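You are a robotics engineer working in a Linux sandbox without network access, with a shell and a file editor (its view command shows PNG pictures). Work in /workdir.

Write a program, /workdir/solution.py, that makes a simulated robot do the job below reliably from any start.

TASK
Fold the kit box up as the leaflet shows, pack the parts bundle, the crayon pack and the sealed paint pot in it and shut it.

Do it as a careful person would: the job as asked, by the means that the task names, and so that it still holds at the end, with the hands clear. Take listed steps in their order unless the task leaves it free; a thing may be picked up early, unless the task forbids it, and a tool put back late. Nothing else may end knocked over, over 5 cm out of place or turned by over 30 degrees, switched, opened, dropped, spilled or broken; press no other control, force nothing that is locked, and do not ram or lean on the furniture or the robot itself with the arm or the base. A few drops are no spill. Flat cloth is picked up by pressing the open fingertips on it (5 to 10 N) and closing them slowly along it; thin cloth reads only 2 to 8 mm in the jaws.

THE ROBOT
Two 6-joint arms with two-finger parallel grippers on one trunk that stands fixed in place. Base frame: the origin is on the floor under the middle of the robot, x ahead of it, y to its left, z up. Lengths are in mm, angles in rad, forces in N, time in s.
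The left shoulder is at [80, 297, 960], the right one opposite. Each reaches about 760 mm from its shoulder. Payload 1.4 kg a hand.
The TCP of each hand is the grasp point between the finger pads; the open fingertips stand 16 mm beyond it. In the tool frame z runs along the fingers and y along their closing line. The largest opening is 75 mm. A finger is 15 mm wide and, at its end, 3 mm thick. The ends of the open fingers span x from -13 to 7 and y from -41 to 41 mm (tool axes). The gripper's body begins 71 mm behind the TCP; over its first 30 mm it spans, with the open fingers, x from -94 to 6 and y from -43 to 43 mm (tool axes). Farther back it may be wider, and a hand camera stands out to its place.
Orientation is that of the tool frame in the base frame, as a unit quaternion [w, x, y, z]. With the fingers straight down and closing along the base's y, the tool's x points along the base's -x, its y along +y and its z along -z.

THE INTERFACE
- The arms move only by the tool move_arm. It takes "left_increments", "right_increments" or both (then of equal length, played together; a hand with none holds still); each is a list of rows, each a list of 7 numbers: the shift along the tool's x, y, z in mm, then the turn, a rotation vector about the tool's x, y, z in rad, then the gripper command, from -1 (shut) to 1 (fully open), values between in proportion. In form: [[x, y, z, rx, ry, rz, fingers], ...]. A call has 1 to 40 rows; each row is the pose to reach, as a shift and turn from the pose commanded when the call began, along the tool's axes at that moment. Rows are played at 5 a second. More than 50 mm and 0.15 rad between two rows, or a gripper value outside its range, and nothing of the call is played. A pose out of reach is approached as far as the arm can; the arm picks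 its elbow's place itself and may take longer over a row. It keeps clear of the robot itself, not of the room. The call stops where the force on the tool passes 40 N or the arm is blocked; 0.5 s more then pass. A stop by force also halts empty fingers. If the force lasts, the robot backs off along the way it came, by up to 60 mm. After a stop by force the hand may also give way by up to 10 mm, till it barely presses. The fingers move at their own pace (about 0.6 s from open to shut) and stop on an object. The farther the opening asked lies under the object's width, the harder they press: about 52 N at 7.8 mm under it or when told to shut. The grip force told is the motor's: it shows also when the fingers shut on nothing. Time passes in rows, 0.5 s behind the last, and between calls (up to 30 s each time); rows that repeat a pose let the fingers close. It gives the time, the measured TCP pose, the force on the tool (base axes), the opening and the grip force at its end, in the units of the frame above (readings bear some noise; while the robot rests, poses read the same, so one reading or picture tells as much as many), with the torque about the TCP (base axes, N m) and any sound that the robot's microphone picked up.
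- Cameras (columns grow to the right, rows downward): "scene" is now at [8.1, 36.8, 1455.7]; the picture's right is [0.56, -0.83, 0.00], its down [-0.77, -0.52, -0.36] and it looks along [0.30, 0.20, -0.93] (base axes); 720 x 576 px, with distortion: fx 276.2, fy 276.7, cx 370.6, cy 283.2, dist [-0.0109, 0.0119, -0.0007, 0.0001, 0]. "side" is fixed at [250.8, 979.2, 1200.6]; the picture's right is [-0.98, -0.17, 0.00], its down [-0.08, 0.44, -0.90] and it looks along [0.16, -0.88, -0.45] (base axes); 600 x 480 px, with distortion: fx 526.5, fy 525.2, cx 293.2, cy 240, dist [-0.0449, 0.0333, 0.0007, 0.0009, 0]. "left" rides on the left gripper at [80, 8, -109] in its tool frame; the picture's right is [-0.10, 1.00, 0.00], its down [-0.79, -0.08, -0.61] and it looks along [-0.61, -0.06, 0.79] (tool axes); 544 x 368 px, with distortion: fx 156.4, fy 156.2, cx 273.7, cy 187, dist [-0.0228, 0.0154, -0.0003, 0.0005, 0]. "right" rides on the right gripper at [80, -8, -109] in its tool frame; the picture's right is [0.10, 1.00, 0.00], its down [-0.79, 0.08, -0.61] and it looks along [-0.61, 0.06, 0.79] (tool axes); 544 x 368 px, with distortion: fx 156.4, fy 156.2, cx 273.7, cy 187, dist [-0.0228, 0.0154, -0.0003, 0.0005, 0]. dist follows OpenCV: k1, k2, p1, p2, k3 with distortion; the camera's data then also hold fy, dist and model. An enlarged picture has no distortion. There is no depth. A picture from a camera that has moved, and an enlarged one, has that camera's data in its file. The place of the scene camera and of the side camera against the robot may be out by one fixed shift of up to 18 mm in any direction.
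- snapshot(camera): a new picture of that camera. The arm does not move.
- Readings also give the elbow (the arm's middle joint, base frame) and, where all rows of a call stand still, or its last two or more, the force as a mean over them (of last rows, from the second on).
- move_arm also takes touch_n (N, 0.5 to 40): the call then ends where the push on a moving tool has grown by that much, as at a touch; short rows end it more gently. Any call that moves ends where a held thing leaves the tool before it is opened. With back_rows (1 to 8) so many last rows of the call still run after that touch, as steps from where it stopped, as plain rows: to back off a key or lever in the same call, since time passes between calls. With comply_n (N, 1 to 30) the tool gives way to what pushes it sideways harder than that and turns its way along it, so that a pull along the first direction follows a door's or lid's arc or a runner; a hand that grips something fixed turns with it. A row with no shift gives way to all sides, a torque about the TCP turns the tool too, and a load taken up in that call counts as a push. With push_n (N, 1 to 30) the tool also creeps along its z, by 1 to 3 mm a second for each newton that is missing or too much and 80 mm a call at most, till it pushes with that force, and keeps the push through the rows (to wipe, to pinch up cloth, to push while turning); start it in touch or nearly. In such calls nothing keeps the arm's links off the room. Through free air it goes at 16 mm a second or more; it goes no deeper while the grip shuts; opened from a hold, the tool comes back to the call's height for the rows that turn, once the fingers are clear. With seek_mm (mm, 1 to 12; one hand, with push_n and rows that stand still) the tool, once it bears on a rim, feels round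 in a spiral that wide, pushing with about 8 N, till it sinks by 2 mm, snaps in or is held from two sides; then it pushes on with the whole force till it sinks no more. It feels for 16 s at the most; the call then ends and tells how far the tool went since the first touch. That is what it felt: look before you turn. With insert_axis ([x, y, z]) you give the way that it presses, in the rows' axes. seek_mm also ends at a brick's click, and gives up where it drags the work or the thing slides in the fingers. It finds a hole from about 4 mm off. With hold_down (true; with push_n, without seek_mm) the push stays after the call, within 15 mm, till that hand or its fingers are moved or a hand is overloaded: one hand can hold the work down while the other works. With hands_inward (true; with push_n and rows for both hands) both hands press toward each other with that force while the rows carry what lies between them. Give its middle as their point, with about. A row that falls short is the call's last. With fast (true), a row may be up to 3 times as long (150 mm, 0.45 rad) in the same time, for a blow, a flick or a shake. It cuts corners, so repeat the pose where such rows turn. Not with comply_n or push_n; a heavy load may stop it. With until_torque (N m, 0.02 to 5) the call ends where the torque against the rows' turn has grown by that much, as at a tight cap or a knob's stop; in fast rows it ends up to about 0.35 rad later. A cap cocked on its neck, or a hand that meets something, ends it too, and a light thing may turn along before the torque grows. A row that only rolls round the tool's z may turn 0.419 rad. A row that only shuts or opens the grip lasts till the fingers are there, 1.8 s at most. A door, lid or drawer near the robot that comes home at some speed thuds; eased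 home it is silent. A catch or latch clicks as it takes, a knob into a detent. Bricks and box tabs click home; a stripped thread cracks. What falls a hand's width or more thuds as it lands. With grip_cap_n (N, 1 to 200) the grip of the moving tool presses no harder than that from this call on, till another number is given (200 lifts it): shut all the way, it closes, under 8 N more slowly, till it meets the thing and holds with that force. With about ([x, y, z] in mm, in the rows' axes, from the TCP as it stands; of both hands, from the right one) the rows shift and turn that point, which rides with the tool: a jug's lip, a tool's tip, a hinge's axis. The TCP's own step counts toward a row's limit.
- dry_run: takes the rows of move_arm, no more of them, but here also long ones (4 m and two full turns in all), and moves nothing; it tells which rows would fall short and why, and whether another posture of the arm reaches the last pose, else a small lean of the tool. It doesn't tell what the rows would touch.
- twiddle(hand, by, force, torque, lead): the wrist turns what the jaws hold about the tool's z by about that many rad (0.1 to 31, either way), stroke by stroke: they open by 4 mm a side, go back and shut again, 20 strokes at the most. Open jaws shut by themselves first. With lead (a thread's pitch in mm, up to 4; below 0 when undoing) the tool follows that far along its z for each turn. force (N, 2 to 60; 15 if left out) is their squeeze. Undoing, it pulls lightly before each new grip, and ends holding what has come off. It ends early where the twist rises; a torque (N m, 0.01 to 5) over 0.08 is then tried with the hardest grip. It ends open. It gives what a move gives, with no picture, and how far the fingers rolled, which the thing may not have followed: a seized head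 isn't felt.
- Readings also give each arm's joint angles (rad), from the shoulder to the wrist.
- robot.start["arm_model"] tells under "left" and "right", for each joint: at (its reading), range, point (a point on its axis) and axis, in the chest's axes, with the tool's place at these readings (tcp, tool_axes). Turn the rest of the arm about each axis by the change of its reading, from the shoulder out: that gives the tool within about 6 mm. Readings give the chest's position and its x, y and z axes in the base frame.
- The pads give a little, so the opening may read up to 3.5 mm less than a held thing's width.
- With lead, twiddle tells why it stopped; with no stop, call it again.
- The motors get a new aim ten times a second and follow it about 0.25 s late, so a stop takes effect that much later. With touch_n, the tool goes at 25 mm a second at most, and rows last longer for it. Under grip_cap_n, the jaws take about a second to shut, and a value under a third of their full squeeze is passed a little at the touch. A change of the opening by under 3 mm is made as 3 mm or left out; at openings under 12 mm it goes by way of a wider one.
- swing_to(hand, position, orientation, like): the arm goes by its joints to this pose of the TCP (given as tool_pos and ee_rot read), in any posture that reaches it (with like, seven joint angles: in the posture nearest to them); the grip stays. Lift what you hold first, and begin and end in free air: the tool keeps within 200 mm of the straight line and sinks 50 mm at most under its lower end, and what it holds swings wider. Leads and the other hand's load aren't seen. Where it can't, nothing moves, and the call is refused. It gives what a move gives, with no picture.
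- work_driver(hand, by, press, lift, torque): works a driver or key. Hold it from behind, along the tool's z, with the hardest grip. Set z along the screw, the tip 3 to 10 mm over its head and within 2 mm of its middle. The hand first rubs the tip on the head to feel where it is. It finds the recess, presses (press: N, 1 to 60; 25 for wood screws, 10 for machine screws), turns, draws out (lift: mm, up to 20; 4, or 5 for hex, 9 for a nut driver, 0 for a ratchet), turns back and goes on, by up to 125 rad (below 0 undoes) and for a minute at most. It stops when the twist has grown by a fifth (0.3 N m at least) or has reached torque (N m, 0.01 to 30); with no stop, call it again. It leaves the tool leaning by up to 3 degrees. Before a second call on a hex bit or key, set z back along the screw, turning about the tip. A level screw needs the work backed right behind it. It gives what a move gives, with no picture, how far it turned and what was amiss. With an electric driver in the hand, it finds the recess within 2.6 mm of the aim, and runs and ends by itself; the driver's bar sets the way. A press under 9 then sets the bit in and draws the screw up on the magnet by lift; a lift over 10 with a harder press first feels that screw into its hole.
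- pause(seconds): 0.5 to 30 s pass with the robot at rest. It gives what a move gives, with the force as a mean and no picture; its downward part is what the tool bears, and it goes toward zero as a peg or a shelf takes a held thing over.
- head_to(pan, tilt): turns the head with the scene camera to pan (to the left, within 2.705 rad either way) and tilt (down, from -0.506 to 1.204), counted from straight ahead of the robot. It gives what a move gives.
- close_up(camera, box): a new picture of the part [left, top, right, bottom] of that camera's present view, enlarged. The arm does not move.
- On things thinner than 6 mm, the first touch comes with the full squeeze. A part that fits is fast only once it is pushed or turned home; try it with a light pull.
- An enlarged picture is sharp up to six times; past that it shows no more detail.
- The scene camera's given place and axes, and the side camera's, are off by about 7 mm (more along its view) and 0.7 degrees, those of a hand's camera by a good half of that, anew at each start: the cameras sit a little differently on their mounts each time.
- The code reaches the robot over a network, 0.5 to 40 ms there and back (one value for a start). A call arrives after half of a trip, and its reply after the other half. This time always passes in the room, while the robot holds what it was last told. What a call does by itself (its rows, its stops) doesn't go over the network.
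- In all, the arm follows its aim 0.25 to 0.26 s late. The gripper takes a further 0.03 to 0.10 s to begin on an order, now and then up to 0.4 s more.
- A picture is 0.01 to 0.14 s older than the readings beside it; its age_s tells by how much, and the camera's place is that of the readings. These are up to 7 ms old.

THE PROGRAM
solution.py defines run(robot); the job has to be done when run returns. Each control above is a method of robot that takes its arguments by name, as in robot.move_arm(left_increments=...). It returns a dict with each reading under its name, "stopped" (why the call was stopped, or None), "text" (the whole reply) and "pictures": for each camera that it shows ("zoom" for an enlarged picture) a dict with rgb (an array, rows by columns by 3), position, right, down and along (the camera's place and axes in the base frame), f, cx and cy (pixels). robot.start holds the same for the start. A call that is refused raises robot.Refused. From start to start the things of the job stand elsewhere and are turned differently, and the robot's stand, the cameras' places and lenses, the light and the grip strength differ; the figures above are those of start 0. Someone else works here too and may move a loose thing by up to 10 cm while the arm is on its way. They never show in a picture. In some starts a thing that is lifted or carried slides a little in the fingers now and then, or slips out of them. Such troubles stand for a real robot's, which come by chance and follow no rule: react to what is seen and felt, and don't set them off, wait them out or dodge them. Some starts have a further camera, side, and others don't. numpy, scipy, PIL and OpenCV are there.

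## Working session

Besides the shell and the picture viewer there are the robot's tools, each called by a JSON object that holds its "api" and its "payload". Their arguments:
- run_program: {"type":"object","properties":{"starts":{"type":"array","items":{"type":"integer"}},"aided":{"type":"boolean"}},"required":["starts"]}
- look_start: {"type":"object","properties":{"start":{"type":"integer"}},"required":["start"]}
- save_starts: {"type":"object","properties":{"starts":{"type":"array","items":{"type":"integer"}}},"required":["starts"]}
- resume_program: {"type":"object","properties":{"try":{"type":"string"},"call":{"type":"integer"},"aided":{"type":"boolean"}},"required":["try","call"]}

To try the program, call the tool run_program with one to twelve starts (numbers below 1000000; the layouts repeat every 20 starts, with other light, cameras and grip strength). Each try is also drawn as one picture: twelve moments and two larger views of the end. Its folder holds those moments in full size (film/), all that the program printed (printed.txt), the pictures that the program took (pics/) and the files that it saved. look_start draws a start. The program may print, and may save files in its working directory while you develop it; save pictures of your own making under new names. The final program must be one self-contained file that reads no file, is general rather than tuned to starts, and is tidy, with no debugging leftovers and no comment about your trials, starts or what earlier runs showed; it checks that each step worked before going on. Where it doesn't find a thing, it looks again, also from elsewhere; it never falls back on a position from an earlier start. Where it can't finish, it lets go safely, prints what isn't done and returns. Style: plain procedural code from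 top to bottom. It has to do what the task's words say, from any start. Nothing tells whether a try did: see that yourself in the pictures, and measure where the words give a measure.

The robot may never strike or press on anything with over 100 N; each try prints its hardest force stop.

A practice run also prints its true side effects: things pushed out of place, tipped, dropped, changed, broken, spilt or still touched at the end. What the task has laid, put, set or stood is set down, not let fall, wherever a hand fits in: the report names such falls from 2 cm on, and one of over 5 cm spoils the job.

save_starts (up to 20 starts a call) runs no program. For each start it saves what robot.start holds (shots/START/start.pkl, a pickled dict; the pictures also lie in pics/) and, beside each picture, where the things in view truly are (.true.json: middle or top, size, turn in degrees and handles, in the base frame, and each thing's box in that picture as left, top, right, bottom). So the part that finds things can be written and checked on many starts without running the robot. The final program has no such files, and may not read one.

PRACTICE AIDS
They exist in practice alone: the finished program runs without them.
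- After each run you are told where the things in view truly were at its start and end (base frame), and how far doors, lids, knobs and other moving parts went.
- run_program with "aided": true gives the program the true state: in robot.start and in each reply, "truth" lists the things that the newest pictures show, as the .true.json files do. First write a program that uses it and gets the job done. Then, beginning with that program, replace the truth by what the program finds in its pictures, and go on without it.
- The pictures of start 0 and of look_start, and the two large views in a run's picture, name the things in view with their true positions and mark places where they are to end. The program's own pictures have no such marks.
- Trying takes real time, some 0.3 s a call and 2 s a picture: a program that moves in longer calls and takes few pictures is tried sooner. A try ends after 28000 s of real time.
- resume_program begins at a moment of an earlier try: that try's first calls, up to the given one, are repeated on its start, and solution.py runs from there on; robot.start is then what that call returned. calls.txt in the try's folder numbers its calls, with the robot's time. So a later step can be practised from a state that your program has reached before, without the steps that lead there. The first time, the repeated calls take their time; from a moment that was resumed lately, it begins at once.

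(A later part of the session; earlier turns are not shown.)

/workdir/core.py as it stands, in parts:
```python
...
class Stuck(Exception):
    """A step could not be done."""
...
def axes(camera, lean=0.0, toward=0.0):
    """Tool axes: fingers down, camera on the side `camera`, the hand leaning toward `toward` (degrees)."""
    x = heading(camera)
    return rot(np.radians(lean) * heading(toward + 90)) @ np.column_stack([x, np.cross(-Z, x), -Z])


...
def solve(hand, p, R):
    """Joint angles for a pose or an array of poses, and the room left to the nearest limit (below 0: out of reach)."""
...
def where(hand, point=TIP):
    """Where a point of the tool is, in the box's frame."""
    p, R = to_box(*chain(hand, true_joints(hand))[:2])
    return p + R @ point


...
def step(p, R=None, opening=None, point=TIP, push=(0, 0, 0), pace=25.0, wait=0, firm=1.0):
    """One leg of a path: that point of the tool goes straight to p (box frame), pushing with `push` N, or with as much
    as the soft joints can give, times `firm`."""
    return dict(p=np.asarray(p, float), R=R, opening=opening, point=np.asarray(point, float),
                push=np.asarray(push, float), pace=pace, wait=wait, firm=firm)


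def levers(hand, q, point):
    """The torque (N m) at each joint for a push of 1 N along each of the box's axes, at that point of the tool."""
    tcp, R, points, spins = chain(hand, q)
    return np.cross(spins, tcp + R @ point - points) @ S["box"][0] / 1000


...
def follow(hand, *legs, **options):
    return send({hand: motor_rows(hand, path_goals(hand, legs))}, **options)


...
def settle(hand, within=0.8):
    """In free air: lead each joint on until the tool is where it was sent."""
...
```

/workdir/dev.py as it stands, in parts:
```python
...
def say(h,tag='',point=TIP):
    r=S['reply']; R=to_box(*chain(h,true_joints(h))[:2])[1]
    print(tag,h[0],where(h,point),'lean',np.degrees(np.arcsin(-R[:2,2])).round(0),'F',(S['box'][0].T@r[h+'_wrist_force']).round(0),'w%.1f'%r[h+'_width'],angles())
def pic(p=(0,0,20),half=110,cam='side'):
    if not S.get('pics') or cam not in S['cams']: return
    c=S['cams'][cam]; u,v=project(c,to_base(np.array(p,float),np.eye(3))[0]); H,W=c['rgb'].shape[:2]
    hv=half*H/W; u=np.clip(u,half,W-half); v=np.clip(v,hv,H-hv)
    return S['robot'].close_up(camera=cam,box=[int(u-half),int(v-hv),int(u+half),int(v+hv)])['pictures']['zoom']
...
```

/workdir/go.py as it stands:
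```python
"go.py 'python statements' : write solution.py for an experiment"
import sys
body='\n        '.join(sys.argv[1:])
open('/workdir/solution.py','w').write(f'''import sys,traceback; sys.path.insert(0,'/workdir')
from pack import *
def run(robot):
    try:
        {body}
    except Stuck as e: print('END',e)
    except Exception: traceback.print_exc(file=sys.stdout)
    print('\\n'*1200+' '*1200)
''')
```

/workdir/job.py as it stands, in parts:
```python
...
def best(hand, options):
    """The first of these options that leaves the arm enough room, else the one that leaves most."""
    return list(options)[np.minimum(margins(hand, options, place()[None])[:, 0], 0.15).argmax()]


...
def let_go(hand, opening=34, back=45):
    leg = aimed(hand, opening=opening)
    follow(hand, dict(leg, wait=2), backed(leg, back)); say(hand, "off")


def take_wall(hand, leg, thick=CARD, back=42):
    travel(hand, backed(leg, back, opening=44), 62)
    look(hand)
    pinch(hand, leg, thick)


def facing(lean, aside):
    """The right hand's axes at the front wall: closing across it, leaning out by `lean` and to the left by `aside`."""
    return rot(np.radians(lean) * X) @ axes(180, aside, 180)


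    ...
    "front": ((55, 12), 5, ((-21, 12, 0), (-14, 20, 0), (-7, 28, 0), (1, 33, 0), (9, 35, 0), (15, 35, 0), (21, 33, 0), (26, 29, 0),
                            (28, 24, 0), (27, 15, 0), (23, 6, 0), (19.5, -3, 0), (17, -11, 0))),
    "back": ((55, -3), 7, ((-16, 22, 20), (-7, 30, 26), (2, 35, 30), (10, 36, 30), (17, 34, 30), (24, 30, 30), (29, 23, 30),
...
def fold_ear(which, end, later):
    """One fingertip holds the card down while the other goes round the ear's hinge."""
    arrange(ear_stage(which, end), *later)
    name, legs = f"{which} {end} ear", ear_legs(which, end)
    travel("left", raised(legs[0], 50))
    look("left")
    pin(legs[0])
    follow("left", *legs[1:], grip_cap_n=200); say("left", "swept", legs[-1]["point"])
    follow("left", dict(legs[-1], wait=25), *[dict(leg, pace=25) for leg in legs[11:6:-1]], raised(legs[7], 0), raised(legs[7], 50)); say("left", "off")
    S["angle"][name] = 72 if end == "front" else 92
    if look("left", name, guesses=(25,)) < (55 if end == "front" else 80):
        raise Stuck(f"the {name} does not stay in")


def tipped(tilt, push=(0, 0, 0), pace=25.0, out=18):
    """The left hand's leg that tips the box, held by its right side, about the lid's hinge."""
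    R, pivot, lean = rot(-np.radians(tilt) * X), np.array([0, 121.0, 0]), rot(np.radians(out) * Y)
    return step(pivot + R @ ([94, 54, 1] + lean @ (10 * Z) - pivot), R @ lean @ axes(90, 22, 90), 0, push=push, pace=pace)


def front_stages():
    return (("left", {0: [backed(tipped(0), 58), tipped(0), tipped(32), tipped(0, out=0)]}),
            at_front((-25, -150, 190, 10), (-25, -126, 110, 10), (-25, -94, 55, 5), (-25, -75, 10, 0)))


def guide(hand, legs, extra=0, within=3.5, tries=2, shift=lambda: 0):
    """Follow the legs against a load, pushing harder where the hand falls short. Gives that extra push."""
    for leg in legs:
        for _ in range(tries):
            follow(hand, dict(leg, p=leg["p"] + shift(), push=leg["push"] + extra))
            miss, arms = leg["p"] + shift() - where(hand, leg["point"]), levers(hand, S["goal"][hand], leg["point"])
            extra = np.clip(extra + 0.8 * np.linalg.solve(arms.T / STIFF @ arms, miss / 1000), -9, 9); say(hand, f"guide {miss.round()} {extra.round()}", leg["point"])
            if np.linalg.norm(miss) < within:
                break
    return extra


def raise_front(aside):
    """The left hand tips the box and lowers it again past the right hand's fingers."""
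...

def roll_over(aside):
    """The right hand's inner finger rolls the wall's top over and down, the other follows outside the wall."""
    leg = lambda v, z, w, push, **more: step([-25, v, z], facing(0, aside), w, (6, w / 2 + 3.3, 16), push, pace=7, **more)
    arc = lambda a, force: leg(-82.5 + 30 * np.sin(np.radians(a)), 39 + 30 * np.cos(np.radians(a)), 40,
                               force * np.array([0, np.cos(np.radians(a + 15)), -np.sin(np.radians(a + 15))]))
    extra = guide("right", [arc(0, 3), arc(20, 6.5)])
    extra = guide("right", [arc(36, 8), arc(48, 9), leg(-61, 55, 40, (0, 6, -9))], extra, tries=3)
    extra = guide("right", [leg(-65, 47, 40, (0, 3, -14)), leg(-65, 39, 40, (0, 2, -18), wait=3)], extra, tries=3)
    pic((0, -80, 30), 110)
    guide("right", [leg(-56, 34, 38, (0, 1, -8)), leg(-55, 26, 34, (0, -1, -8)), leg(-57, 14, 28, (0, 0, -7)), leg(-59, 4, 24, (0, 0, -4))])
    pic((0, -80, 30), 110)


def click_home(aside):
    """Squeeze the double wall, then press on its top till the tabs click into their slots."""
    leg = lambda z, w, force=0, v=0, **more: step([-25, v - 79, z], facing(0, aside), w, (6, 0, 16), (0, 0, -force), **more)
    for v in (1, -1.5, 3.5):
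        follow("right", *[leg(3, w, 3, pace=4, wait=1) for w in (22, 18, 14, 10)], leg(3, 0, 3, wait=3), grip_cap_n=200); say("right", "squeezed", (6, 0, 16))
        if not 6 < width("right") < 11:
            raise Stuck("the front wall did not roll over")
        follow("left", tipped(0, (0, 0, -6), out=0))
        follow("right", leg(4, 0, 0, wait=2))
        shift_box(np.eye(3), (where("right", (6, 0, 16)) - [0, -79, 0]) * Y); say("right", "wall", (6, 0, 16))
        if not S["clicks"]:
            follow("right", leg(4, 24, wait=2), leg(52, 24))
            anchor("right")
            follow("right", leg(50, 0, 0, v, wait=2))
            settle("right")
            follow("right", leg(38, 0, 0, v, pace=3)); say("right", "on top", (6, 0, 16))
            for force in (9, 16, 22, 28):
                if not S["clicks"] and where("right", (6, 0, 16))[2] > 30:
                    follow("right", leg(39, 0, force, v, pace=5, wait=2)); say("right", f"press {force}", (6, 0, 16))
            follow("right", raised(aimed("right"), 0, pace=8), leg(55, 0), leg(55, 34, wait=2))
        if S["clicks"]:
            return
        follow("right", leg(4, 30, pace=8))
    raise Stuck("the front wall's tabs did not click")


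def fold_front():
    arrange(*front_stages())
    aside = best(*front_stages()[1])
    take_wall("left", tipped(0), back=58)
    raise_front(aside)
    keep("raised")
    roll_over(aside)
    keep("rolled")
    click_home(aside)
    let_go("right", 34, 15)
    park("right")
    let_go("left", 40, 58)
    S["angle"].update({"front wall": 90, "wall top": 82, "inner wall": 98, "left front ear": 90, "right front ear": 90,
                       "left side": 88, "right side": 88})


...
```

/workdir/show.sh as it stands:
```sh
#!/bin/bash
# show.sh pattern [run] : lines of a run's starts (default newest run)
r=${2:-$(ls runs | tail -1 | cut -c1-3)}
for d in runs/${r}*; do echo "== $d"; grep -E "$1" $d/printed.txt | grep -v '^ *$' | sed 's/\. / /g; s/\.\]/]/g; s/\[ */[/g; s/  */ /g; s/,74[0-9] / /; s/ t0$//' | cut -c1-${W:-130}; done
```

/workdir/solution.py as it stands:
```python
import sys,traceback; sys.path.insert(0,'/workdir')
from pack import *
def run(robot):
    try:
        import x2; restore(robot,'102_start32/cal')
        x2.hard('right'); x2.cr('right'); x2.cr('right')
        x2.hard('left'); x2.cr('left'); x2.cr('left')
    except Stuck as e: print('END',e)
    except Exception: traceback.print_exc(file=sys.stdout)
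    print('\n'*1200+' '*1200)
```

```bash
cd /workdir
cat > x2.py <<'EOF'
from pack import *
def aside_(): return best(*front_stages()[1])
def roll1(aside,forces):
    leg = lambda v, z, w, push, **more: step([-25, v, z], facing(0, aside), w, (6, w / 2 + 3.3, 16), push, pace=7, **more)
    arc = lambda a, force: leg(-82.5 + 30 * np.sin(np.radians(a)), 39 + 30 * np.cos(np.radians(a)), 40,
                               force * np.array([0, np.cos(np.radians(a + 15)), -np.sin(np.radians(a + 15))]))
    pt=(6,23.3,16)
    for a,f in ((0,3),(20,8),(36,9),(48,9),(60,9)):
        follow("right",arc(a,f)); say("right",f"arc {a}",pt)
    for F in forces:
        p=where("right",pt)
        follow("right",step(p,facing(0,aside),40,pt,F,pace=7,wait=3)); say("right",f"F {F}",pt)
EOF
python3 go.py "import x2; restore(robot,'102_start27/raised')" "x2.roll1(x2.aside_(),[(0,0,-12),(0,-3,-12),(0,-3,-15),(0,-5,-15),(0,-5,-18),(0,-7,-18),(0,-3,-20),(0,0,-20)])"
```

```text
(no output)
```

{"api": "resume_program", "payload": {"try": "102_start27", "call": 185, "aided": true}}

```text
start 27: the program ran to its end; ended at 346 s after 13 calls; force stops 0; side effects: kit box right side is still touched; kit box inner is still touched; picture: runs/122_start27/film.png
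truly, at the start (base frame, mm): kit box middle [380.0, 55.0, 741.0], turned 29.0 degrees; parts bundle middle [650.0, -102.0, 755.0], turned -53.0 degrees; kit box inside top [380.0, 57.0, 743.0], turned 29.0 degrees; crayon pack middle [586.0, -151.0, 755.0], turned -53.0 degrees; sealed paint pot middle [523.0, -199.0, 759.0], turned -53.0 degrees; kit box left back ear middle [234.0, 88.0, 741.0], turned to 0.0 degrees (shut 90.0, open 0.0); kit box back wall middle [332.0, 143.0, 741.0], turned to -0.0 degrees (shut 90.0, open 0.0); kit box left side middle [282.0, 1.0, 741.0], turned to 0.0 degrees (shut 90.0, open 0.0); kit box left lid wing middle [195.0, 179.0, 741.0], turned to 0.0 degrees (shut 90.0, open 0.0); kit box lid middle [287.0, 226.0, 741.0], turned to 0.0 degrees (shut 90.0, open 0.0); kit box left front ear middle [331.0, -87.0, 741.0], turned to 0.0 degrees (shut 90.0, open 0.0); kit box right back ear middle [431.0, 196.0, 741.0], turned to 0.0 degrees (shut 90.0, open 0.0); kit box front wall middle [429.0, -33.0, 741.0], turned to -0.0 degrees (shut 90.0, open 0.0); kit box right side middle [479.0, 109.0, 741.0], turned to 0.0 degrees (shut 90.0, open 0.0); kit box lid flap middle [243.0, 306.0, 741.0], turned to 0.0 degrees (shut 90.0, open 0.0); kit box right lid wing middle [376.0, 278.0, 741.0], turned to 0.0 degrees (shut 90.0, open 0.0)
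truly, at the end (base frame, mm): kit box middle [383.0, 136.0, 741.0], turned 48.0 degrees; parts bundle middle [650.0, -102.0, 755.0], turned -53.0 degrees; kit box inside top [382.0, 137.0, 743.0], turned 48.0 degrees; crayon pack middle [586.0, -151.0, 755.0], turned -53.0 degrees; sealed paint pot middle [523.0, -199.0, 759.0], turned -53.0 degrees; kit box right back ear middle [373.0, 272.0, 760.0], turned to -1.5 degrees (shut 90.0, open 0.0); kit box left front ear middle [390.0, 27.0, 764.0], turned to 89.1 degrees (shut 90.0, open 0.0); kit box right side middle [446.0, 205.0, 760.0], turned to 92.4 degrees (shut 90.0, open 0.0); kit box front wall middle [444.0, 81.0, 760.0], turned to 88.5 degrees (shut 90.0, open 0.0); kit box wall top middle [444.0, 81.0, 782.0], turned to 10.0 degrees (shut 90.0, open 0.0); kit box inner wall middle [441.0, 84.0, 803.0], turned to 3.4 degrees (shut 90.0, open 0.0); kit box back wall middle [309.0, 203.0, 741.0], turned to 0.1 degrees (shut 90.0, open 0.0); kit box left side middle [317.0, 63.0, 760.0], turned to 77.5 degrees (shut 90.0, open 0.0); kit box right front ear middle [489.0, 135.0, 759.0], turned to 89.5 degrees (shut 90.0, open 0.0); kit box right lid wing middle [306.0, 346.0, 742.0], turned to 1.4 degrees (shut 90.0, open 0.0); kit box lid middle [239.0, 267.0, 742.0], turned to -0.1 degrees (shut 90.0, open 0.0)
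truly, parts that move: kit box left back ear turns from 90 (shut) to 0 (open) degrees: 0 at the start, -28.4 to 0.4 on the way, -11.3 at the end; kit box back wall turns from 90 (shut) to 0 (open) degrees: -0 at the start, -0.4 to 14.8 on the way, 0.1 at the end; kit box left side turns from 90 (shut) to 0 (open) degrees: 0 at the start, 0 to 148.3 on the way, 77.5 at the end; kit box left lid wing turns from 90 (shut) to 0 (open) degrees: 0 at the start, 0 to 0.1 on the way, 0.1 at the end; kit box lid turns from 90 (shut) to 0 (open) degrees: 0 at the start, -0.2 to 13.5 on the way, -0.1 at the end; kit box left front ear turns from 90 (shut) to 0 (open) degrees: 0 at the start, -28 to 129.7 on the way, 89.1 at the end; kit box right back ear turns from 90 (shut) to 0 (open) degrees: 0 at the start, -14.4 to 0.1 on the way, -1.5 at the end; kit box front wall turns from 90 (shut) to 0 (open) degrees: -0 at the start, -0 to 91.8 on the way, 88.5 at the end

F (0, 0, -20) r [-83.3 -89.8  -5.8] lean [-34.  -0.] F [ 3. -1. 15.] w40.0  box 383,136,741 48 t0
```

```bash
cd /workdir; ./show.sh '.'
```

```text
== runs/122_start27
arc 0 r [-23 -77.1 68.5] lean [-34 -1] F [2 -3 -3] w40.0 LFE=90 FW=90 box 388,136 48 t2
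arc 20 r [-25.7 -64.1 64.3] lean [-34 -2] F [2 -6 2] w39.6 LFE=94 RFE=102 WT=15 IW=11 box 385,136 48 t1
arc 36 r [-27.5 -60.5 59.7] lean [-34 -1] F [1 -7 8] w39.6 LFE=96 RFE=110 FW=92 WT=19 box 383,137 47
arc 48 r [-28.2 -61.4 57.3] lean [-34 -0] F [1 -5 9] w39.6 WT=21
arc 60 r [-31.3 -71.6 45.5] lean [-33 3] F [-1 -4 6] w39.6 WT=13 IW=3
F (0, 0, -12) r [-69.5 -87.1 2.5] lean [-26 3] F [0 -3 3] w39.6 LFE=93 RFE=99 IW=6 box 383,136 47
F (0, -3, -12) r [-77.6 -92.8 -2.5] lean [-32 1] F [3 2 14] w40.3 LFE=89 RFE=90 FW=89 WT=10 IW=4 box 383,136 48
F (0, -3, -15) r [-78.5 -93.3 -2.8] lean [-33 0] F [6 3 11] w40.3 
F (0, -5, -15) r [-79.8 -94.5 -3.4] lean [-34 1] F [4 6 11] w40.3 
F (0, -5, -18) r [-80.7 -94.6 -4.2] lean [-34 1] F [6 5 13] w40.3 
F (0, -7, -18) r [-81 -96.4 -4.1] lean [-34 0] F [5 7 13] w40.7 
F (0, -3, -20) r [-82 -93.9 -5.1] lean [-34 0] F [4 5 14] w40.3 
F (0, 0, -20) r [-83.3 -89.8 -5.8] lean [-34 -0] F [3 -1 15] w40.0 box 383,136 48
```

```bash
cd /workdir; python3 - <<'EOF'
s=open('job.py').read()
s=s.replace('''            miss, arms = leg["p"] + shift() - where(hand, leg["point"]), levers(hand, S["goal"][hand], leg["point"])
            extra = np.clip(extra + 0.8 * np.linalg.solve(arms.T / STIFF @ arms, miss / 1000), -9, 9); say''','''            miss, arms = (leg["p"] + shift() - where(hand, leg["point"])) * (Y + Z), levers(hand, S["goal"][hand], leg["point"])
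            extra = np.clip(extra + 0.8 * np.linalg.solve(arms.T / STIFF @ arms, miss / 1000) * (Y + Z), -9, 9); say''')
open('job.py','w').write(s)
EOF
cat >> x2.py <<'EOF'
def nudge():
    take_wall("left", step([-94,0,22],axes(90,0,90)))
    follow("left", step([-93,0,22],rot(np.radians(3)*Y)@axes(90,0,90),0,wait=3)); say("left","nudged")
    let_go("left")
EOF
python3 go.py "import x2; restore(robot,'102_start27/ears')" "x2.nudge(); fold_front(); keep('front')"
```

```text
(no output)
```

{"api": "resume_program", "payload": {"try": "102_start27", "call": 169, "aided": true}}

```text
start 27: the program ran to its end; ended at 386 s after 63 calls; force stops 0; side effects: none; picture: runs/123_start27/film.png
truly, at the start (base frame, mm): kit box middle [380.0, 55.0, 741.0], turned 29.0 degrees; parts bundle middle [650.0, -102.0, 755.0], turned -53.0 degrees; kit box inside top [380.0, 57.0, 743.0], turned 29.0 degrees; crayon pack middle [586.0, -151.0, 755.0], turned -53.0 degrees; sealed paint pot middle [523.0, -199.0, 759.0], turned -53.0 degrees; kit box left back ear middle [234.0, 88.0, 741.0], turned to 0.0 degrees (shut 90.0, open 0.0); kit box back wall middle [332.0, 143.0, 741.0], turned to -0.0 degrees (shut 90.0, open 0.0); kit box left side middle [282.0, 1.0, 741.0], turned to 0.0 degrees (shut 90.0, open 0.0); kit box left lid wing middle [195.0, 179.0, 741.0], turned to 0.0 degrees (shut 90.0, open 0.0); kit box lid middle [287.0, 226.0, 741.0], turned to 0.0 degrees (shut 90.0, open 0.0); kit box left front ear middle [331.0, -87.0, 741.0], turned to 0.0 degrees (shut 90.0, open 0.0); kit box right back ear middle [431.0, 196.0, 741.0], turned to 0.0 degrees (shut 90.0, open 0.0); kit box front wall middle [429.0, -33.0, 741.0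], turned to -0.0 degrees (shut 90.0, open 0.0); kit box right side middle [479.0, 109.0, 741.0], turned to 0.0 degrees (shut 90.0, open 0.0); kit box lid flap middle [243.0, 306.0, 741.0], turned to 0.0 degrees (shut 90.0, open 0.0); kit box right lid wing middle [376.0, 278.0, 741.0], turned to 0.0 degrees (shut 90.0, open 0.0)
truly, at the end (base frame, mm): kit box middle [387.0, 132.0, 741.0], turned 50.0 degrees; parts bundle middle [650.0, -102.0, 755.0], turned -53.0 degrees; kit box inside top [386.0, 133.0, 743.0], turned 50.0 degrees; crayon pack middle [586.0, -151.0, 755.0], turned -53.0 degrees; sealed paint pot middle [523.0, -199.0, 759.0], turned -53.0 degrees; kit box right back ear middle [371.0, 268.0, 760.0], turned to -1.4 degrees (shut 90.0, open 0.0); kit box right side middle [448.0, 204.0, 760.0], turned to 90.5 degrees (shut 90.0, open 0.0); kit box back wall middle [310.0, 196.0, 742.0], turned to 1.9 degrees (shut 90.0, open 0.0); kit box right lid wing middle [302.0, 338.0, 745.0], turned to 1.4 degrees (shut 90.0, open 0.0); kit box lid middle [237.0, 257.0, 744.0], turned to -0.7 degrees (shut 90.0, open 0.0); kit box right front ear middle [493.0, 136.0, 760.0], turned to 89.5 degrees (shut 90.0, open 0.0); kit box wall top middle [448.0, 82.0, 779.0], turned to 80.8 degrees (shut 90.0, open 0.0); kit box inner wall middle [445.0, 84.0, 761.0], turned to 98.0 degrees (shut 90.0, open 0.0); kit box front wall middle [450.0, 80.0, 760.0], turned to 89.3 degrees (shut 90.0, open 0.0); kit box left back ear middle [248.0, 120.0, 760.0], turned to -11.2 degrees (shut 90.0, open 0.0); box leaflet middle [599.0, 252.0, 873.0], turned -51.0 degrees
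truly, parts that move: kit box left back ear turns from 90 (shut) to 0 (open) degrees: 0 at the start, -28.4 to 0.4 on the way, -11.2 at the end; kit box back wall turns from 90 (shut) to 0 (open) degrees: -0 at the start, -0.4 to 15.2 on the way, 1.9 at the end; kit box left side turns from 90 (shut) to 0 (open) degrees: 0 at the start, 0 to 148.3 on the way, 88.1 at the end; kit box left lid wing turns from 90 (shut) to 0 (open) degrees: 0 at the start, 0 to 0.1 on the way, 0.1 at the end; kit box lid turns from 90 (shut) to 0 (open) degrees: 0 at the start, -0.7 to 13.7 on the way, -0.7 at the end; kit box left front ear turns from 90 (shut) to 0 (open) degrees: 0 at the start, -28 to 129.7 on the way, 89.4 at the end; kit box right back ear turns from 90 (shut) to 0 (open) degrees: 0 at the start, -14.4 to 0.1 on the way, -1.4 at the end; kit box front wall turns from 90 (shut) to 0 (open) degrees: -0 at the start, -0 to 92 on the way, 89.3 at the end
 t0
KEEP front call 232 t 386.0 LS=88 RS=90 LFE=89 RFE=90 FW=89 WT=81 IW=98 LBE=-11 box 387,132 50
```

```bash
cd /workdir; ./show.sh '.'
```

```text
== runs/123_start27
 look173 l [50] [-3 -0] 0.4 err [-5 8] 
pinch l [-93.6 0.8 20.8] lean [-0 -0] F [1 -0 4] w2.2 LS=89 box 382,135 51
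nudged l [-90.7 1.1 20.9] lean [3 -0] F [-1 -1 1] w2.2 LS=92 box 383,134 51
off l [-90.7 -1.9 66.2] lean [3 0] F [-0 -2 -3] w34.2 LS=86 box 383,134 51
 place [372 136 52] 0.60 -> [372 136 52] [60 73 28 88]
 look180 l [5] [1 2] -0.3 err [-4 12] 
pinch l [96.7 54.3 9.9] lean [17 22] F [0 2 3] w2.2 RS=72 box 383,134 51
tipped l [97.9 71.6 42.3] lean [16 51] F [4 -1 -3] w2.2 BW=15 LID=14 box 367,146,802 51 t31
beside r [-25.8 -126.7 105.4] lean [-34 -9] F [3 -2 -1] w0.0 
lower r [-20.7 -120.4 115.4] lean [-36 -8] F [4 -5 2] w0.0 RS=82 FW=7 WT=4 IW=3 RBE=-4 LID=9 box 371,147,804 46 t26
lower r [-19.4 -121.4 102.4] lean [-36 -7] F [-5 -2 1] w0.0 RS=87 FW=13 WT=8 IW=7 BW=11 LID=6 box 372,146,795 44 t21
lower r [-16.6 -111.9 88.4] lean [-37 -6] F [0 -3 2] w0.0 LS=82 RS=83 LFE=77 FW=42 BW=7 LID=2 RW=2 box 377,141,773 46 t13
lower r [-18.6 -92.7 65.9] lean [-36 -5] F [3 -4 2] w0.0 LS=80 RS=77 LFE=86 FW=75 RBE=-2 BW=3 LID=0 box 385,134,752 48 t5
upright l [97 47.2 10.8] lean [-1 23] F [4 -3 5] w2.2 RS=92 RFE=89 FW=77 WT=6 IW=5 box 387,133 49 t1
KEEP raised call 192 t 338.9 LS=80 RS=92 LFE=86 RFE=89 FW=77 WT=6 IW=5 LBE=-11 box 387,133 49
guide [-0 -5 -2] [0 -1 -1] r [-22.9 -77.4 71.5] lean [-34 -1] F [5 -3 -3] w40.0 LFE=90 FW=90 box 386,133 49 t1
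guide [-0 -5 -2] [0 -1 -2] r [-23 -78 71.4] lean [-34 -1] F [5 -2 -2] w40.0 
guide [0 -3 0] [0 -1 -1] r [-25.2 -69.4 66.8] lean [-34 -0] F [9 -5 3] w39.6 LFE=92 RFE=93 WT=12 IW=9 box 386,133 49 t1
guide [0 6 5] [0 -1 0] r [-28.3 -70.7 58.5] lean [-34 1] F [-0 -3 5] w39.6 RFE=95 box 384,133 48
guide [0 5 4] [0 -0 1] r [-27.9 -69.7 59.5] lean [-34 1] F [-1 -5 4] w39.6 
guide [0 4 4] [0 0 3] r [-27.5 -69 59.5] lean [-34 1] F [2 -6 4] w39.6 LFE=95 RFE=102
guide [0 7 1] [0 1 3] r [-27.8 -67 57.9] lean [-34 1] F [0 -7 9] w39.6 LFE=98 RFE=109 FW=92 WT=14
guide [0 7 1] [0 2 3] r [-27.8 -66.9 57.9] lean [-34 1] F [0 -7 9] w39.6 RFE=111
guide [0 6 1] [0 2 4] r [-28.1 -65.7 57.9] lean [-33 1] F [-4 -7 7] w39.2 RFE=113 WT=16
guide [0 -4 3] [0 2 5] r [-27.6 -57.3 52 ] lean [-33 -1] F [-5 -6 6] w39.6 LFE=99 WT=43 IW=11
guide [0 -4 4] [0 1 6] r [-27.8 -56.5 51.2] lean [-33 -1] F [-2 -7 6] w39.6 WT=45
guide [0 -4 3] [0 1 7] r [-27 -57 51.8] lean [-34 -1] F [-4 -6 4] w39.6 
guide [0 -9 0] [0 -0 7] r [-27.5 -56.1 46.9] lean [-33 -2] F [2 -3 8] w40.0 LFE=102 WT=59
guide [0 -8 1] [0 -1 8] r [-28.4 -57.1 45.7] lean [-33 -2] F [-6 0 8] w40.0 RFE=110
guide [0 -7 2] [0 -2 9] r [-28.2 -57.5 45.4] lean [-33 -1] F [2 -0 9] w40.0 RFE=106 WT=61
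guide [0 -4 -2] [0 -2 8] r [-28.9 -61.2 41.1] lean [-33 -1] F [-1 3 12] w40.0 LS=83 RFE=95 WT=69
guide [0 -4 4] [0 -3 9] r [-29.6 -61.1 34.7] lean [-33 -1] F [-1 1 10] w40.0 LS=89 LFE=99 RFE=90 WT=88
guide [0 -3 5] [0 -3 9] r [-29 -61.6 33.9] lean [-33 -1] F [-1 2 10] w40.0 LFE=96 FW=90 WT=93
guide [0 2 1] [0 0 0] r [-28.2 -57.8 32.8] lean [-33 -1] F [-0 -1 11] w37.1 LFE=89 FW=88 WT=98
guide [0 4 -5] [0 1 -2] r [-28.5 -59.3 30.8] lean [-33 0] F [-2 0 14] w34.2 IW=15 box 384,133 49
guide [0 3 -4] [0 1 -3] r [-28.3 -58.4 30.3] lean [-33 0] F [1 -1 14] w33.8 IW=17
guide [0 -6 11] [0 0 1] r [-32.3 -51.2 3.4] lean [-33 -1] F [4 -1 5] w28.4 IW=50 box 385,132 49
guide [0 -5 12] [0 -0 6] r [-32.7 -51.9 2.4] lean [-33 -0] F [-3 -1 5] w28.4 
guide [0 -1 -0] [0 -0 6] r [-29.3 -58 4.5] lean [-33 0] F [0 -0 0] w24.5 IW=57 box 386,132 49
KEEP rolled call 216 t 360.2 LS=90 RS=92 LFE=90 RFE=90 FW=89 WT=98 IW=57 LBE=-11 box 386,132 49
squeezed r [-27.5 -80.7 2.9] lean [-33 -0] F [-3 -1 5] w8.6 FW=90 WT=71 IW=109 box 387,132 50
wall r [-27.2 -79 3.9] lean [-33 -0] F [-3 0 0] w8.6 box 388,132 50
on top r [-24 -79.5 41.4] lean [-34 0] F [-0 0 3] w0.0 RS=91 WT=78 IW=101 box 388,132 50
 SOUND ['heard: click, click']
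press 9 r [-26 -79.2 38.7] lean [-34 0] F [3 0 8] w0.0 WT=81 IW=98
off r [-24.3 -79.3 77 ] lean [-35 -0] F [6 -1 -1] w33.8 
off l [95.2 75.7 66.7] lean [-0 22] F [1 -1 -2] w40.0 box 387,132 50
KEEP front call 232 t 386.0 LS=88 RS=90 LFE=89 RFE=90 FW=89 WT=81 IW=98 LBE=-11 box 387,132 50
```

```bash
cd /workdir; python3 - <<'EOF'
s=open('job.py').read()
s=s.replace("(19.5, -3, 0), (17, -11, 0))),","(19.5, -3, 0), (17, -11, 0), (16.5, -17, 0))),")
s=s.replace('S["angle"][name] = 72 if end == "front" else 92','S["angle"][name] = 84 if end == "front" else 92')
a=s.index('def roll_over('); b=s.index('def click_home(')
s=s[:a]+'''def roll_over(aside):
    """The right hand's inner finger rolls the wall's top over and down, the other follows outside the wall."""
    leg = lambda v, z, w, push, **more: step([-25, v, z], facing(0, aside), w, (6, w / 2 + 3.3, 16), push, pace=7, **more)
    arc = lambda a, force: leg(-82.5 + 30 * np.sin(np.radians(a)), 39 + 30 * np.cos(np.radians(a)), 40,
                               force * np.array([0, np.cos(np.radians(a + 10)), -np.sin(np.radians(a + 10))]))
    tip = lambda: where("right", (6, 23.3, 16))
    extra = guide("right", [arc(0, 3), arc(20, 6.5)])
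    for force in (8, 9.5, 11, 12.5, 14):
        if tip()[1] < -60 and tip()[2] > 50:
            extra = guide("right", [arc(38, force)], extra, 0)
    follow("right", leg(-59, 47, 40, (0, 4, -8))); say("right", "over", (6, 23.3, 16))
    for inward, down in ((0, 10), (-2, 12), (-4, 14), (1, 6), (-3, 14), (-5, 15), (1, 6), (-3, 16)):
        follow("right", leg(-61, 38, 40, (0, inward, -down), wait=4)); say("right", f"press {inward} {down}", (6, 23.3, 16))
        if tip()[2] < 40.5 - down / 2:
            break
    else:
        raise Stuck("the wall's top does not fold over the ears")
    follow("right", leg(-60, 33, 40, (0, 0, -11), wait=15)); say("right", "held", (6, 23.3, 16))
    pic((0, -80, 30), 110)
    guide("right", [leg(-55, 26, 34, (0, -1, -8)), leg(-57, 14, 28, (0, 0, -7)), leg(-59, 4, 24, (0, 0, -4))])
    pic((0, -80, 30), 110)


'''+s[b:]
s=s.replace('''    aside = best(*front_stages()[1])
    take_wall("left", tipped(0), back=58)
    raise_front(aside)
''','''    aside = best(*front_stages()[1])
    set_upright()
    take_wall("left", tipped(0), back=58)
    raise_front(aside)
''')
s=s.replace('''def fold_front():''','''def set_upright():
    """The left side is nudged in, for where it leans out its ear stands in the way of the wall's top."""
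    leg = lambda lean: step([-94 + 0.35 * lean, 0, 22], rot(np.radians(lean) * Y) @ axes(90, 10, 90), 0, wait=2)
    take_wall("left", leg(-4))
    follow("left", leg(3)); say("left", "nudged")
    let_go("left")


def fold_front():''')
open('job.py','w').write(s)
EOF
python3 go.py "restore(robot,'102_start24/sides'); S['once']=True" "attempt(fold_ear,'left','front',[]); attempt(fold_ear,'right','front',[]); keep('ears'); fold_front(); keep('front')"
```

```text
(no output)
```

{"api": "resume_program", "payload": {"try": "102_start24", "call": 123, "aided": true}}

```text
start 24: the program ran to its end; ended at 366 s after 96 calls; force stops 0; side effects: kit box inner is still touched; kit box right side is still touched; picture: runs/124_start24/film.png
truly, at the start (base frame, mm): kit box middle [431.0, 137.0, 741.0], turned 54.0 degrees; parts bundle middle [594.0, -34.0, 755.0], turned 146.0 degrees; kit box inside top [430.0, 138.0, 743.0], turned 54.0 degrees; crayon pack middle [639.0, 33.0, 755.0], turned 146.0 degrees; sealed paint pot middle [684.0, 99.0, 759.0], turned 146.0 degrees; kit box left front ear middle [446.0, -13.0, 741.0], turned to 0.0 degrees (shut 90.0, open 0.0); kit box left side middle [365.0, 46.0, 741.0], turned to 0.0 degrees (shut 90.0, open 0.0); kit box back wall middle [350.0, 196.0, 741.0], turned to -0.0 degrees (shut 90.0, open 0.0); kit box lid middle [274.0, 253.0, 741.0], turned to 0.0 degrees (shut 90.0, open 0.0); kit box right back ear middle [418.0, 286.0, 741.0], turned to 0.0 degrees (shut 90.0, open 0.0); kit box right lid wing middle [333.0, 337.0, 741.0], turned to 0.0 degrees (shut 90.0, open 0.0); kit box left lid wing middle [211.0, 171.0, 741.0], turned to 0.0 degrees (shut 90.0, open 0.0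); kit box left back ear middle [285.0, 105.0, 741.0], turned to 0.0 degrees (shut 90.0, open 0.0); kit box lid flap middle [201.0, 306.0, 741.0], turned to 0.0 degrees (shut 90.0, open 0.0); kit box right side middle [498.0, 228.0, 741.0], turned to 0.0 degrees (shut 90.0, open 0.0); kit box front wall middle [512.0, 78.0, 741.0], turned to -0.0 degrees (shut 90.0, open 0.0)
truly, at the end (base frame, mm): kit box middle [402.0, 173.0, 743.0], turned 53.0 degrees; parts bundle middle [596.0, -34.0, 755.0], turned 145.0 degrees; kit box inside top [400.0, 175.0, 744.0], turned 53.0 degrees; crayon pack middle [641.0, 32.0, 755.0], turned 146.0 degrees; sealed paint pot middle [686.0, 98.0, 759.0], turned 146.0 degrees; kit box inner wall middle [472.0, 120.0, 783.0], turned to 73.2 degrees (shut 90.0, open 0.0); kit box right back ear middle [380.0, 309.0, 762.0], turned to -2.8 degrees (shut 90.0, open 0.0); kit box wall top middle [486.0, 109.0, 773.0], turned to 38.1 degrees (shut 90.0, open 0.0); kit box front wall middle [476.0, 117.0, 756.0], turned to 50.4 degrees (shut 90.0, open 0.0); kit box left front ear middle [422.0, 66.0, 762.0], turned to 82.2 degrees (shut 90.0, open 0.0); kit box right side middle [459.0, 248.0, 761.0], turned to 89.7 degrees (shut 90.0, open 0.0); kit box back wall middle [322.0, 234.0, 743.0], turned to -0.8 degrees (shut 90.0, open 0.0); kit box right front ear middle [508.0, 182.0, 760.0], turned to 87.2 degrees (shut 90.0, open 0.0); kit box left side middle [344.0, 97.0, 761.0], turned to 84.7 degrees (shut 90.0, open 0.0); kit box right lid wing middle [307.0, 376.0, 743.0], turned to 0.8 degrees (shut 90.0, open 0.0); kit box lid middle [246.0, 292.0, 743.0], turned to -0.5 degrees (shut 90.0, open 0.0)
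truly, parts that move: kit box left front ear turns from 90 (shut) to 0 (open) degrees: 0 at the start, -23.9 to 137.3 on the way, 82.2 at the end; kit box left side turns from 90 (shut) to 0 (open) degrees: 0 at the start, 0 to 146.3 on the way, 84.7 at the end; kit box back wall turns from 90 (shut) to 0 (open) degrees: -0 at the start, -1.1 to 14.3 on the way, -0.8 at the end; kit box lid turns from 90 (shut) to 0 (open) degrees: 0 at the start, -0.5 to 12.7 on the way, -0.5 at the end; kit box right back ear turns from 90 (shut) to 0 (open) degrees: 0 at the start, -15.3 to 0.1 on the way, -2.8 at the end; kit box right lid wing turns from 90 (shut) to 0 (open) degrees: 0 at the start, 0 to 0.8 on the way, 0.8 at the end; kit box left lid wing turns from 90 (shut) to 0 (open) degrees: 0 at the start, 0 to 0.2 on the way, 0.2 at the end; kit box left back ear turns from 90 (shut) to 0 (open) degrees: 0 at the start, -24.4 to 0.4 on the way, -9.5 at the end
END stopped in row 4 (right hand): the arm was blocked; the commanded pose is now the measured one
```

```bash
cd /workdir; ./show.sh '.'
```

```text
== runs/124_start24
 place [388 165 53] 0.41 -> [388 165 53] [41 95 49 100]
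 look127 l [38] [1 -4] 0.4 err [-6 3] 
pin l [-39.9 -93.9 3.9] lean [5 1] F [1 -6 14] w74.9 
swept l [-45.5 -92.9 3.6] lean [5 -2] F [0 -5 13] w46.9 LS=76 LFE=137 box 397,163 53
off l [-53.9 -100.7 57.7] lean [5 3] F [0 2 -2] w32.5 LFE=80 box 396,163 53
 look136 l [52, 48] [-5 -1] -0.5 err [-8 2] LFE=83/80
 place [389 158 52] 0.17 -> [380 160 52] [27 94 55 94]
 look141 l [60] [1 -3] -0.1 err [-7 -1] 
pin l [39.5 -90.1 3.4] lean [-5 0] F [-2 7 14] w74.9 
swept l [47.3 -91.7 3.7] lean [-6 -2] F [1 -2 12] w45.8 RS=77 RFE=150 box 400,165 53
off l [54.2 -101.1 56.5] lean [-4 3] F [-1 8 -1] w31.8 RFE=87 box 400,166 53
 look150 l [48, 43] [2 0] 0.3 err [-10 0] RFE=88/87
KEEP ears call 150 t 275.9 LS=76 RS=77 LFE=80 RFE=87 LBE=-10 box 400,166 53
 place [394 158 53] 0.37 -> [394 158 53] [37 98 41 95]
 look154 l [74] [2 6] 0.3 err [-7 6] 
pinch l [-94.2 1.8 19.6] lean [-4 10] F [-0 2 3] w2.1 LS=84 box 400,166 53
nudged l [-92.3 0.9 20 ] lean [3 10] F [-1 -2 0] w2.1 LS=92 box 400,166 53
off l [-90.5 5.1 66.8] lean [3 10] F [-1 -5 -2] w33.9 LS=85 box 400,166 53
 look161 l [6] [-4 -5] 0.3 err [-12 1] 
pinch l [96 55 8.5] lean [17 22] F [1 1 2] w2.1 RS=72 box 403,169 53
tipped l [97.6 70.4 42.5] lean [16 51] F [1 -3 -3] w2.1 BW=14 LID=13 box 389,184,806 54 t31
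beside r [-21.2 -131.9 110.1] lean [-41 -7] F [5 -3 0] w0.0 box 388,185,806 54 t31
lower r [-18 -123.4 120.4] lean [-42 -7] F [1 -5 -0] w0.0 RS=84 FW=7 WT=4 IW=3 RBE=-4 BW=12 LID=10 box 389,188,808 47 t26
lower r [-15.7 -124.8 108.6] lean [-43 -7] F [-2 -4 2] w0.0 RS=88 FW=15 WT=10 IW=8 BW=9 LID=8 box 392,186,798 46 t22
lower r [-14.5 -109.7 91.7] lean [-43 -6] F [-1 -4 2] w0.0 RS=81 LFE=81 FW=51 RBE=-3 BW=4 LID=4 box 401,178,773 49 t11
lower r [-16.1 -91.1 68.1] lean [-42 -5] F [-2 -2 2] w0.0 LS=82 RS=78 LFE=88 FW=82 BW=1 LID=1 box 409,170,754 51 t5
upright l [99.4 49.6 7.8] lean [-1 23] F [4 3 7] w2.1 RS=92 RFE=89 WT=5 IW=4 box 409,170 52 t1
KEEP raised call 173 t 312.0 LS=82 RS=92 LFE=88 RFE=89 FW=84 WT=5 IW=4 LBE=-10 box 409,170 52
guide [-0 -2 -3] [0 -0 -1] r [-20.7 -80.9 72.2] lean [-41 -0] F [5 -3 -2] w39.9 LFE=91 FW=91 WT=7 box 408,170 51 t1
guide [-0 -2 -3] [0 -0 -2] r [-20.5 -80.6 72.2] lean [-41 -0] F [7 -4 -1] w39.9 
guide [-0 -7 2] [0 -1 -1] r [-23.7 -65.4 64.7] lean [-40 -1] F [8 -7 2] w39.5 WT=22 IW=13 box 406,169 51
guide [-0 -6 2] [0 -2 -0] r [-24.1 -66.4 64.7] lean [-40 -0] F [8 -6 1] w39.5 
guide [-0 -1 2] [0 -2 0] r [-24.6 -62.7 60.7] lean [-40 -0] F [4 -5 5] w39.5 LFE=93 WT=28 box 405,169 51
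guide [-0 -1 2] [0 -2 1] r [-24.4 -62.6 60.2] lean [-40 0] F [4 -4 5] w39.5 box 405,169 51
guide [-0 -3 2] [0 -2 2] r [-24.2 -61.4 60.2] lean [-40 0] F [6 -6 4] w39.5 WT=30
guide [-0 -2 2] [0 -3 3] r [-24.3 -62.5 60.2] lean [-40 0] F [-1 -3 4] w39.5 
guide [-0 -3 2] [0 -3 3] r [-24.2 -61.1 60.3] lean [-40 -0] F [3 -4 4] w39.5 
guide [-0 -3 2] [0 -3 4] r [-24.2 -61.3 60.3] lean [-40 0] F [-0 -5 3] w39.5 
guide [-0 -3 2] [0 -4 5] r [-24.2 -61 60.3] lean [-40 -0] F [2 -5 3] w39.5 
guide [-0 -3 2] [0 -4 6] r [-24.2 -61.3 60.3] lean [-40 0] F [-4 -3 2] w39.5 
guide [-0 -4 3] [0 -4 7] r [-24.3 -60.1 59.9] lean [-40 0] F [4 -5 4] w39.5 WT=32
guide [-0 -3 3] [0 -5 8] r [-24.5 -61.3 59.8] lean [-40 0] F [-0 -4 2] w39.5 
over r [-25.7 -50.2 40.1] lean [-40 -1] F [3 -3 7] w39.9 LS=84 LFE=99 WT=66 IW=17
press 0 10 r [-27.3 -56.4 31.9] lean [-39 -0] F [-1 2 10] w39.9 WT=68 IW=30
held r [-42.8 -53.9 5.2] lean [-36 -0] F [1 1 6] w38.5 LS=86 LFE=89 FW=84 WT=64 IW=66 box 407,167 52
 ! stopped in row 2 (right hand): the held thing left the tool; the commanded []
guide [0 4 21] [0 0 8] r [-40.8 -58.7 5.3] lean [-36 1] F [-2 1 8] w32.5 FW=86 WT=59 IW=84 box 407,167 52
guide [0 2 17] [0 0 9] r [-38.2 -57.3 9.1] lean [-37 1] F [-1 -1 0] w32.5 
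 ! stopped in row 2 (right hand): the held thing left the tool; the commanded []
guide [0 3 5] [0 1 9] r [-32.9 -60.2 8.7] lean [-38 1] F [-7 -1 2] w26.9 LFE=91 FW=90 IW=92 box 409,170 52
guide [0 3 5] [0 1 9] r [-32.4 -59.7 9.4] lean [-38 1] F [-2 -2 1] w26.9 box 409,171 52
 ! stopped in row 2 (right hand): the held thing left the tool; the commanded []
guide [-0 4 -7] [0 1 6] r [-24.7 -63.2 11.4] lean [-40 1] F [2 -1 -1] w22.8 IW=95 box 411,175 53
guide [0 4 -6] [0 2 4] r [-25.6 -62.9 9.7] lean [-40 1] F [-4 -3 4] w22.4 
KEEP rolled call 202 t 339.8 LS=86 RS=92 LFE=91 RFE=90 FW=89 WT=60 IW=95 LBE=-10 box 411,175 53
 ! stopped in row 4 (right hand): the held thing left the tool; the commanded []
 ! stopped in row 2 (right hand): the held thing left the tool; the commanded []
squeezed r [-25.3 -83.8 3.8] lean [-40 0] F [-6 1 6] w8.8 LS=87 WT=64 IW=116 box 410,176 53
wall r [-24.5 -79 5.4] lean [-40 0] F [-3 1 0] w8.8 BW=-1 box 408,177 53 t1
on top r [-19.5 -79.1 45 ] lean [-42 0] F [-0 1 3] w0.0 LS=85 RS=90 LFE=82 RFE=87 FW=50 WT=37 IW=74 LID=-0 box 402,174 53 t1
press 9 r [-24.4 -76.8 36.9] lean [-40 -0] F [2 0 8] w0.0 WT=41 IW=80
 ! stopped in row 4 (right hand): the arm was blocked; the commanded pose is n []
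END stopped in row 4 (right hand): the arm was blocked; the commanded pose is now the measured one
```

```bash
cd /workdir
cat > x2.py <<'EOF'
from pack import *
CO=(6,0,16)
def aside_(): return best(*front_stages()[1])
def at_top(aside, wall, lean, push=0, opening=0, **more):
    R = facing(lean, aside)
    hinge = [-25, -81.5, CARD / 2] + rot(-np.radians(wall) * X) @ [0, -37.2, 0]
    return step(hinge + rot(np.radians(lean) * X) @ (2 * Z), R, opening, CO, (0, 0, -push), **more)
def crease_top(aside):
    at = lambda v, z, lean, w, **more: step([-25, v, z], facing(lean, aside), w, CO, **more)
    follow("right", at(-135, 78, 10, 0), at(-128, 92, 10, 60, wait=1)); say("right","above",CO)
    pic((0,-80,40),110)
    follow("right", at(-122, 52, 10, 60), at(-85, 44, 0, 40, pace=12), at(-78, 42, 0, 16, pace=8)); say("right","around",CO)
    settle("right",1.5); say("right","settled",CO)
    follow("right", at(-81.5, 40.5, 0, 12, pace=5)); settle("right",1.5); say("right","settled",CO)
    follow("right", at(-81.5, 40.5, 0, 0, wait=3), grip_cap_n=200); say("right","pinched",CO)
    for way in ((70,18,1),(55,28,3),(35,20,8),(15,0,11),(0,-18,11)):
        follow("right", at_top(aside,*way,pace=12)); say("right",f"lay {way}",CO)
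    pic((0,-80,40),110)
    follow("right", at_top(aside,0,-18,11,wait=20)); say("right","held",CO)
    follow("right", at_top(aside,22,-22,3,pace=12), at_top(aside,45,-20,0,pace=12)); say("right","back",CO)
    let_go("right",30,70)
    pic((0,-80,40),110)
EOF
python3 go.py "import x2; restore(robot,'124/raised'); S['pics']=True" "x2.crease_top(x2.aside_()); keep('top')"
```

```text
(no output)
```

{"api": "resume_program", "payload": {"try": "124_start24", "call": 173, "aided": true}}

```text
start 24: the program ran to its end; ended at 338 s after 19 calls; force stops 0; side effects: kit box right side is still touched; picture: runs/125_start24/film.png
truly, at the start (base frame, mm): kit box middle [431.0, 137.0, 741.0], turned 54.0 degrees; parts bundle middle [594.0, -34.0, 755.0], turned 146.0 degrees; kit box inside top [430.0, 138.0, 743.0], turned 54.0 degrees; crayon pack middle [639.0, 33.0, 755.0], turned 146.0 degrees; sealed paint pot middle [684.0, 99.0, 759.0], turned 146.0 degrees; kit box left front ear middle [446.0, -13.0, 741.0], turned to 0.0 degrees (shut 90.0, open 0.0); kit box left side middle [365.0, 46.0, 741.0], turned to 0.0 degrees (shut 90.0, open 0.0); kit box back wall middle [350.0, 196.0, 741.0], turned to -0.0 degrees (shut 90.0, open 0.0); kit box lid middle [274.0, 253.0, 741.0], turned to 0.0 degrees (shut 90.0, open 0.0); kit box right back ear middle [418.0, 286.0, 741.0], turned to 0.0 degrees (shut 90.0, open 0.0); kit box right lid wing middle [333.0, 337.0, 741.0], turned to 0.0 degrees (shut 90.0, open 0.0); kit box left lid wing middle [211.0, 171.0, 741.0], turned to 0.0 degrees (shut 90.0, open 0.0); kit box left back ear middle [285.0, 105.0, 741.0], turned to 0.0 degrees (shut 90.0, open 0.0); kit box lid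 flap middle [201.0, 306.0, 741.0], turned to 0.0 degrees (shut 90.0, open 0.0); kit box right side middle [498.0, 228.0, 741.0], turned to 0.0 degrees (shut 90.0, open 0.0); kit box front wall middle [512.0, 78.0, 741.0], turned to -0.0 degrees (shut 90.0, open 0.0)
truly, at the end (base frame, mm): kit box middle [409.0, 168.0, 741.0], turned 52.0 degrees; parts bundle middle [596.0, -34.0, 755.0], turned 145.0 degrees; kit box inside top [407.0, 169.0, 743.0], turned 52.0 degrees; crayon pack middle [641.0, 32.0, 755.0], turned 146.0 degrees; sealed paint pot middle [686.0, 98.0, 759.0], turned 146.0 degrees; kit box right back ear middle [387.0, 304.0, 760.0], turned to -2.8 degrees (shut 90.0, open 0.0); kit box right side middle [466.0, 242.0, 760.0], turned to 92.5 degrees (shut 90.0, open 0.0); kit box left front ear middle [429.0, 60.0, 762.0], turned to 79.8 degrees (shut 90.0, open 0.0); kit box back wall middle [329.0, 229.0, 741.0], turned to 0.1 degrees (shut 90.0, open 0.0); kit box left side middle [351.0, 92.0, 760.0], turned to 84.6 degrees (shut 90.0, open 0.0); kit box front wall middle [488.0, 107.0, 746.0], turned to 12.3 degrees (shut 90.0, open 0.0); kit box wall top middle [505.0, 94.0, 750.0], turned to 1.0 degrees (shut 90.0, open 0.0); kit box inner wall middle [521.0, 82.0, 756.0], turned to 1.1 degrees (shut 90.0, open 0.0); kit box right lid wing middle [315.0, 371.0, 742.0], turned to 0.8 degrees (shut 90.0, open 0.0); kit box right front ear middle [514.0, 176.0, 759.0], turned to 89.3 degrees (shut 90.0, open 0.0); kit box lid middle [254.0, 287.0, 742.0], turned to -0.1 degrees (shut 90.0, open 0.0)
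truly, parts that move: kit box left front ear turns from 90 (shut) to 0 (open) degrees: 0 at the start, -9.3 to 137.3 on the way, 79.8 at the end; kit box left side turns from 90 (shut) to 0 (open) degrees: 0 at the start, 0 to 91.6 on the way, 84.6 at the end; kit box back wall turns from 90 (shut) to 0 (open) degrees: -0 at the start, -0.2 to 14.3 on the way, 0.1 at the end; kit box lid turns from 90 (shut) to 0 (open) degrees: 0 at the start, -0.1 to 12.7 on the way, -0.1 at the end; kit box right back ear turns from 90 (shut) to 0 (open) degrees: 0 at the start, -4.5 to 0 on the way, -2.8 at the end; kit box right lid wing turns from 90 (shut) to 0 (open) degrees: 0 at the start, 0 to 0.8 on the way, 0.8 at the end; kit box left lid wing turns from 90 (shut) to 0 (open) degrees: 0 at the start, 0 to 0.2 on the way, 0.2 at the end; kit box left back ear turns from 90 (shut) to 0 (open) degrees: 0 at the start, -9.6 to 0 on the way, -9.5 at the end
. -1. -3.] w30.1 
KEEP top call 192 t 337.9 LS=85 RS=92 LFE=80 RFE=89 FW=12 LBE=-10 box 409,168 52
```

```bash
cd /workdir; ./show.sh '.'
```

```text
== runs/125_start24
above r [-27 -128.6 89.5] lean [-40 -7] F [1 -0 -2] w60.2 LFE=80 FW=42 WT=1 IW=1 box 409,170 52 t1
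around r [-23.6 -76.9 44.3] lean [-41 0] F [2 1 -2] w16.1 box 409,169 52 t1
settled r [-23.8 -78.8 43.2] lean [-40 0] F [2 -0 1] w16.1 
settled r [-25.7 -81.2 40.2] lean [-40 0] F [-5 0 1] w12.2 
pinched r [-25.1 -81.8 40.6] lean [-40 0] F [-3 2 1] w0.0 
lay (70, 18, 1) r [-30.1 -95.5 33.5] lean [-39 -13] F [-7 3 1] w0.0 
lay (55, 28, 3) r [-38.3 -103.9 17.1] lean [-37 -20] F [-5 3 2] w0.0 
lay (35, 20, 8) r [-44 -106.6 2.1] lean [-36 -16] F [9 -3 -1] w0.0 FW=8 box 409,169 52
lay (15, 0, 11) r [-44.8 -105.9 -2.8] lean [-36 -2] F [4 -1 9] w0.0 LFE=82 FW=-0 box 409,168 52
lay (0, -18, 11) r [-45.7 -105.6 -5.7] lean [-35 12] F [-3 2 18] w0.0 LS=84 LFE=116 box 408,168 52
held r [-44.7 -105.3 -4.5] lean [-35 12] F [-3 3 18] w0.0 box 409,168 52
back r [-26.1 -105.5 31.9] lean [-40 15] F [-0 -1 -3] w0.0 LFE=80 FW=12
off r [-65.9 -84.9 82.4] lean [-40 15] F [8 -1 -3] w30.1 
KEEP top call 192 t 337.9 LS=85 RS=92 LFE=80 RFE=89 FW=12 LBE=-10 box 409,168 52
```

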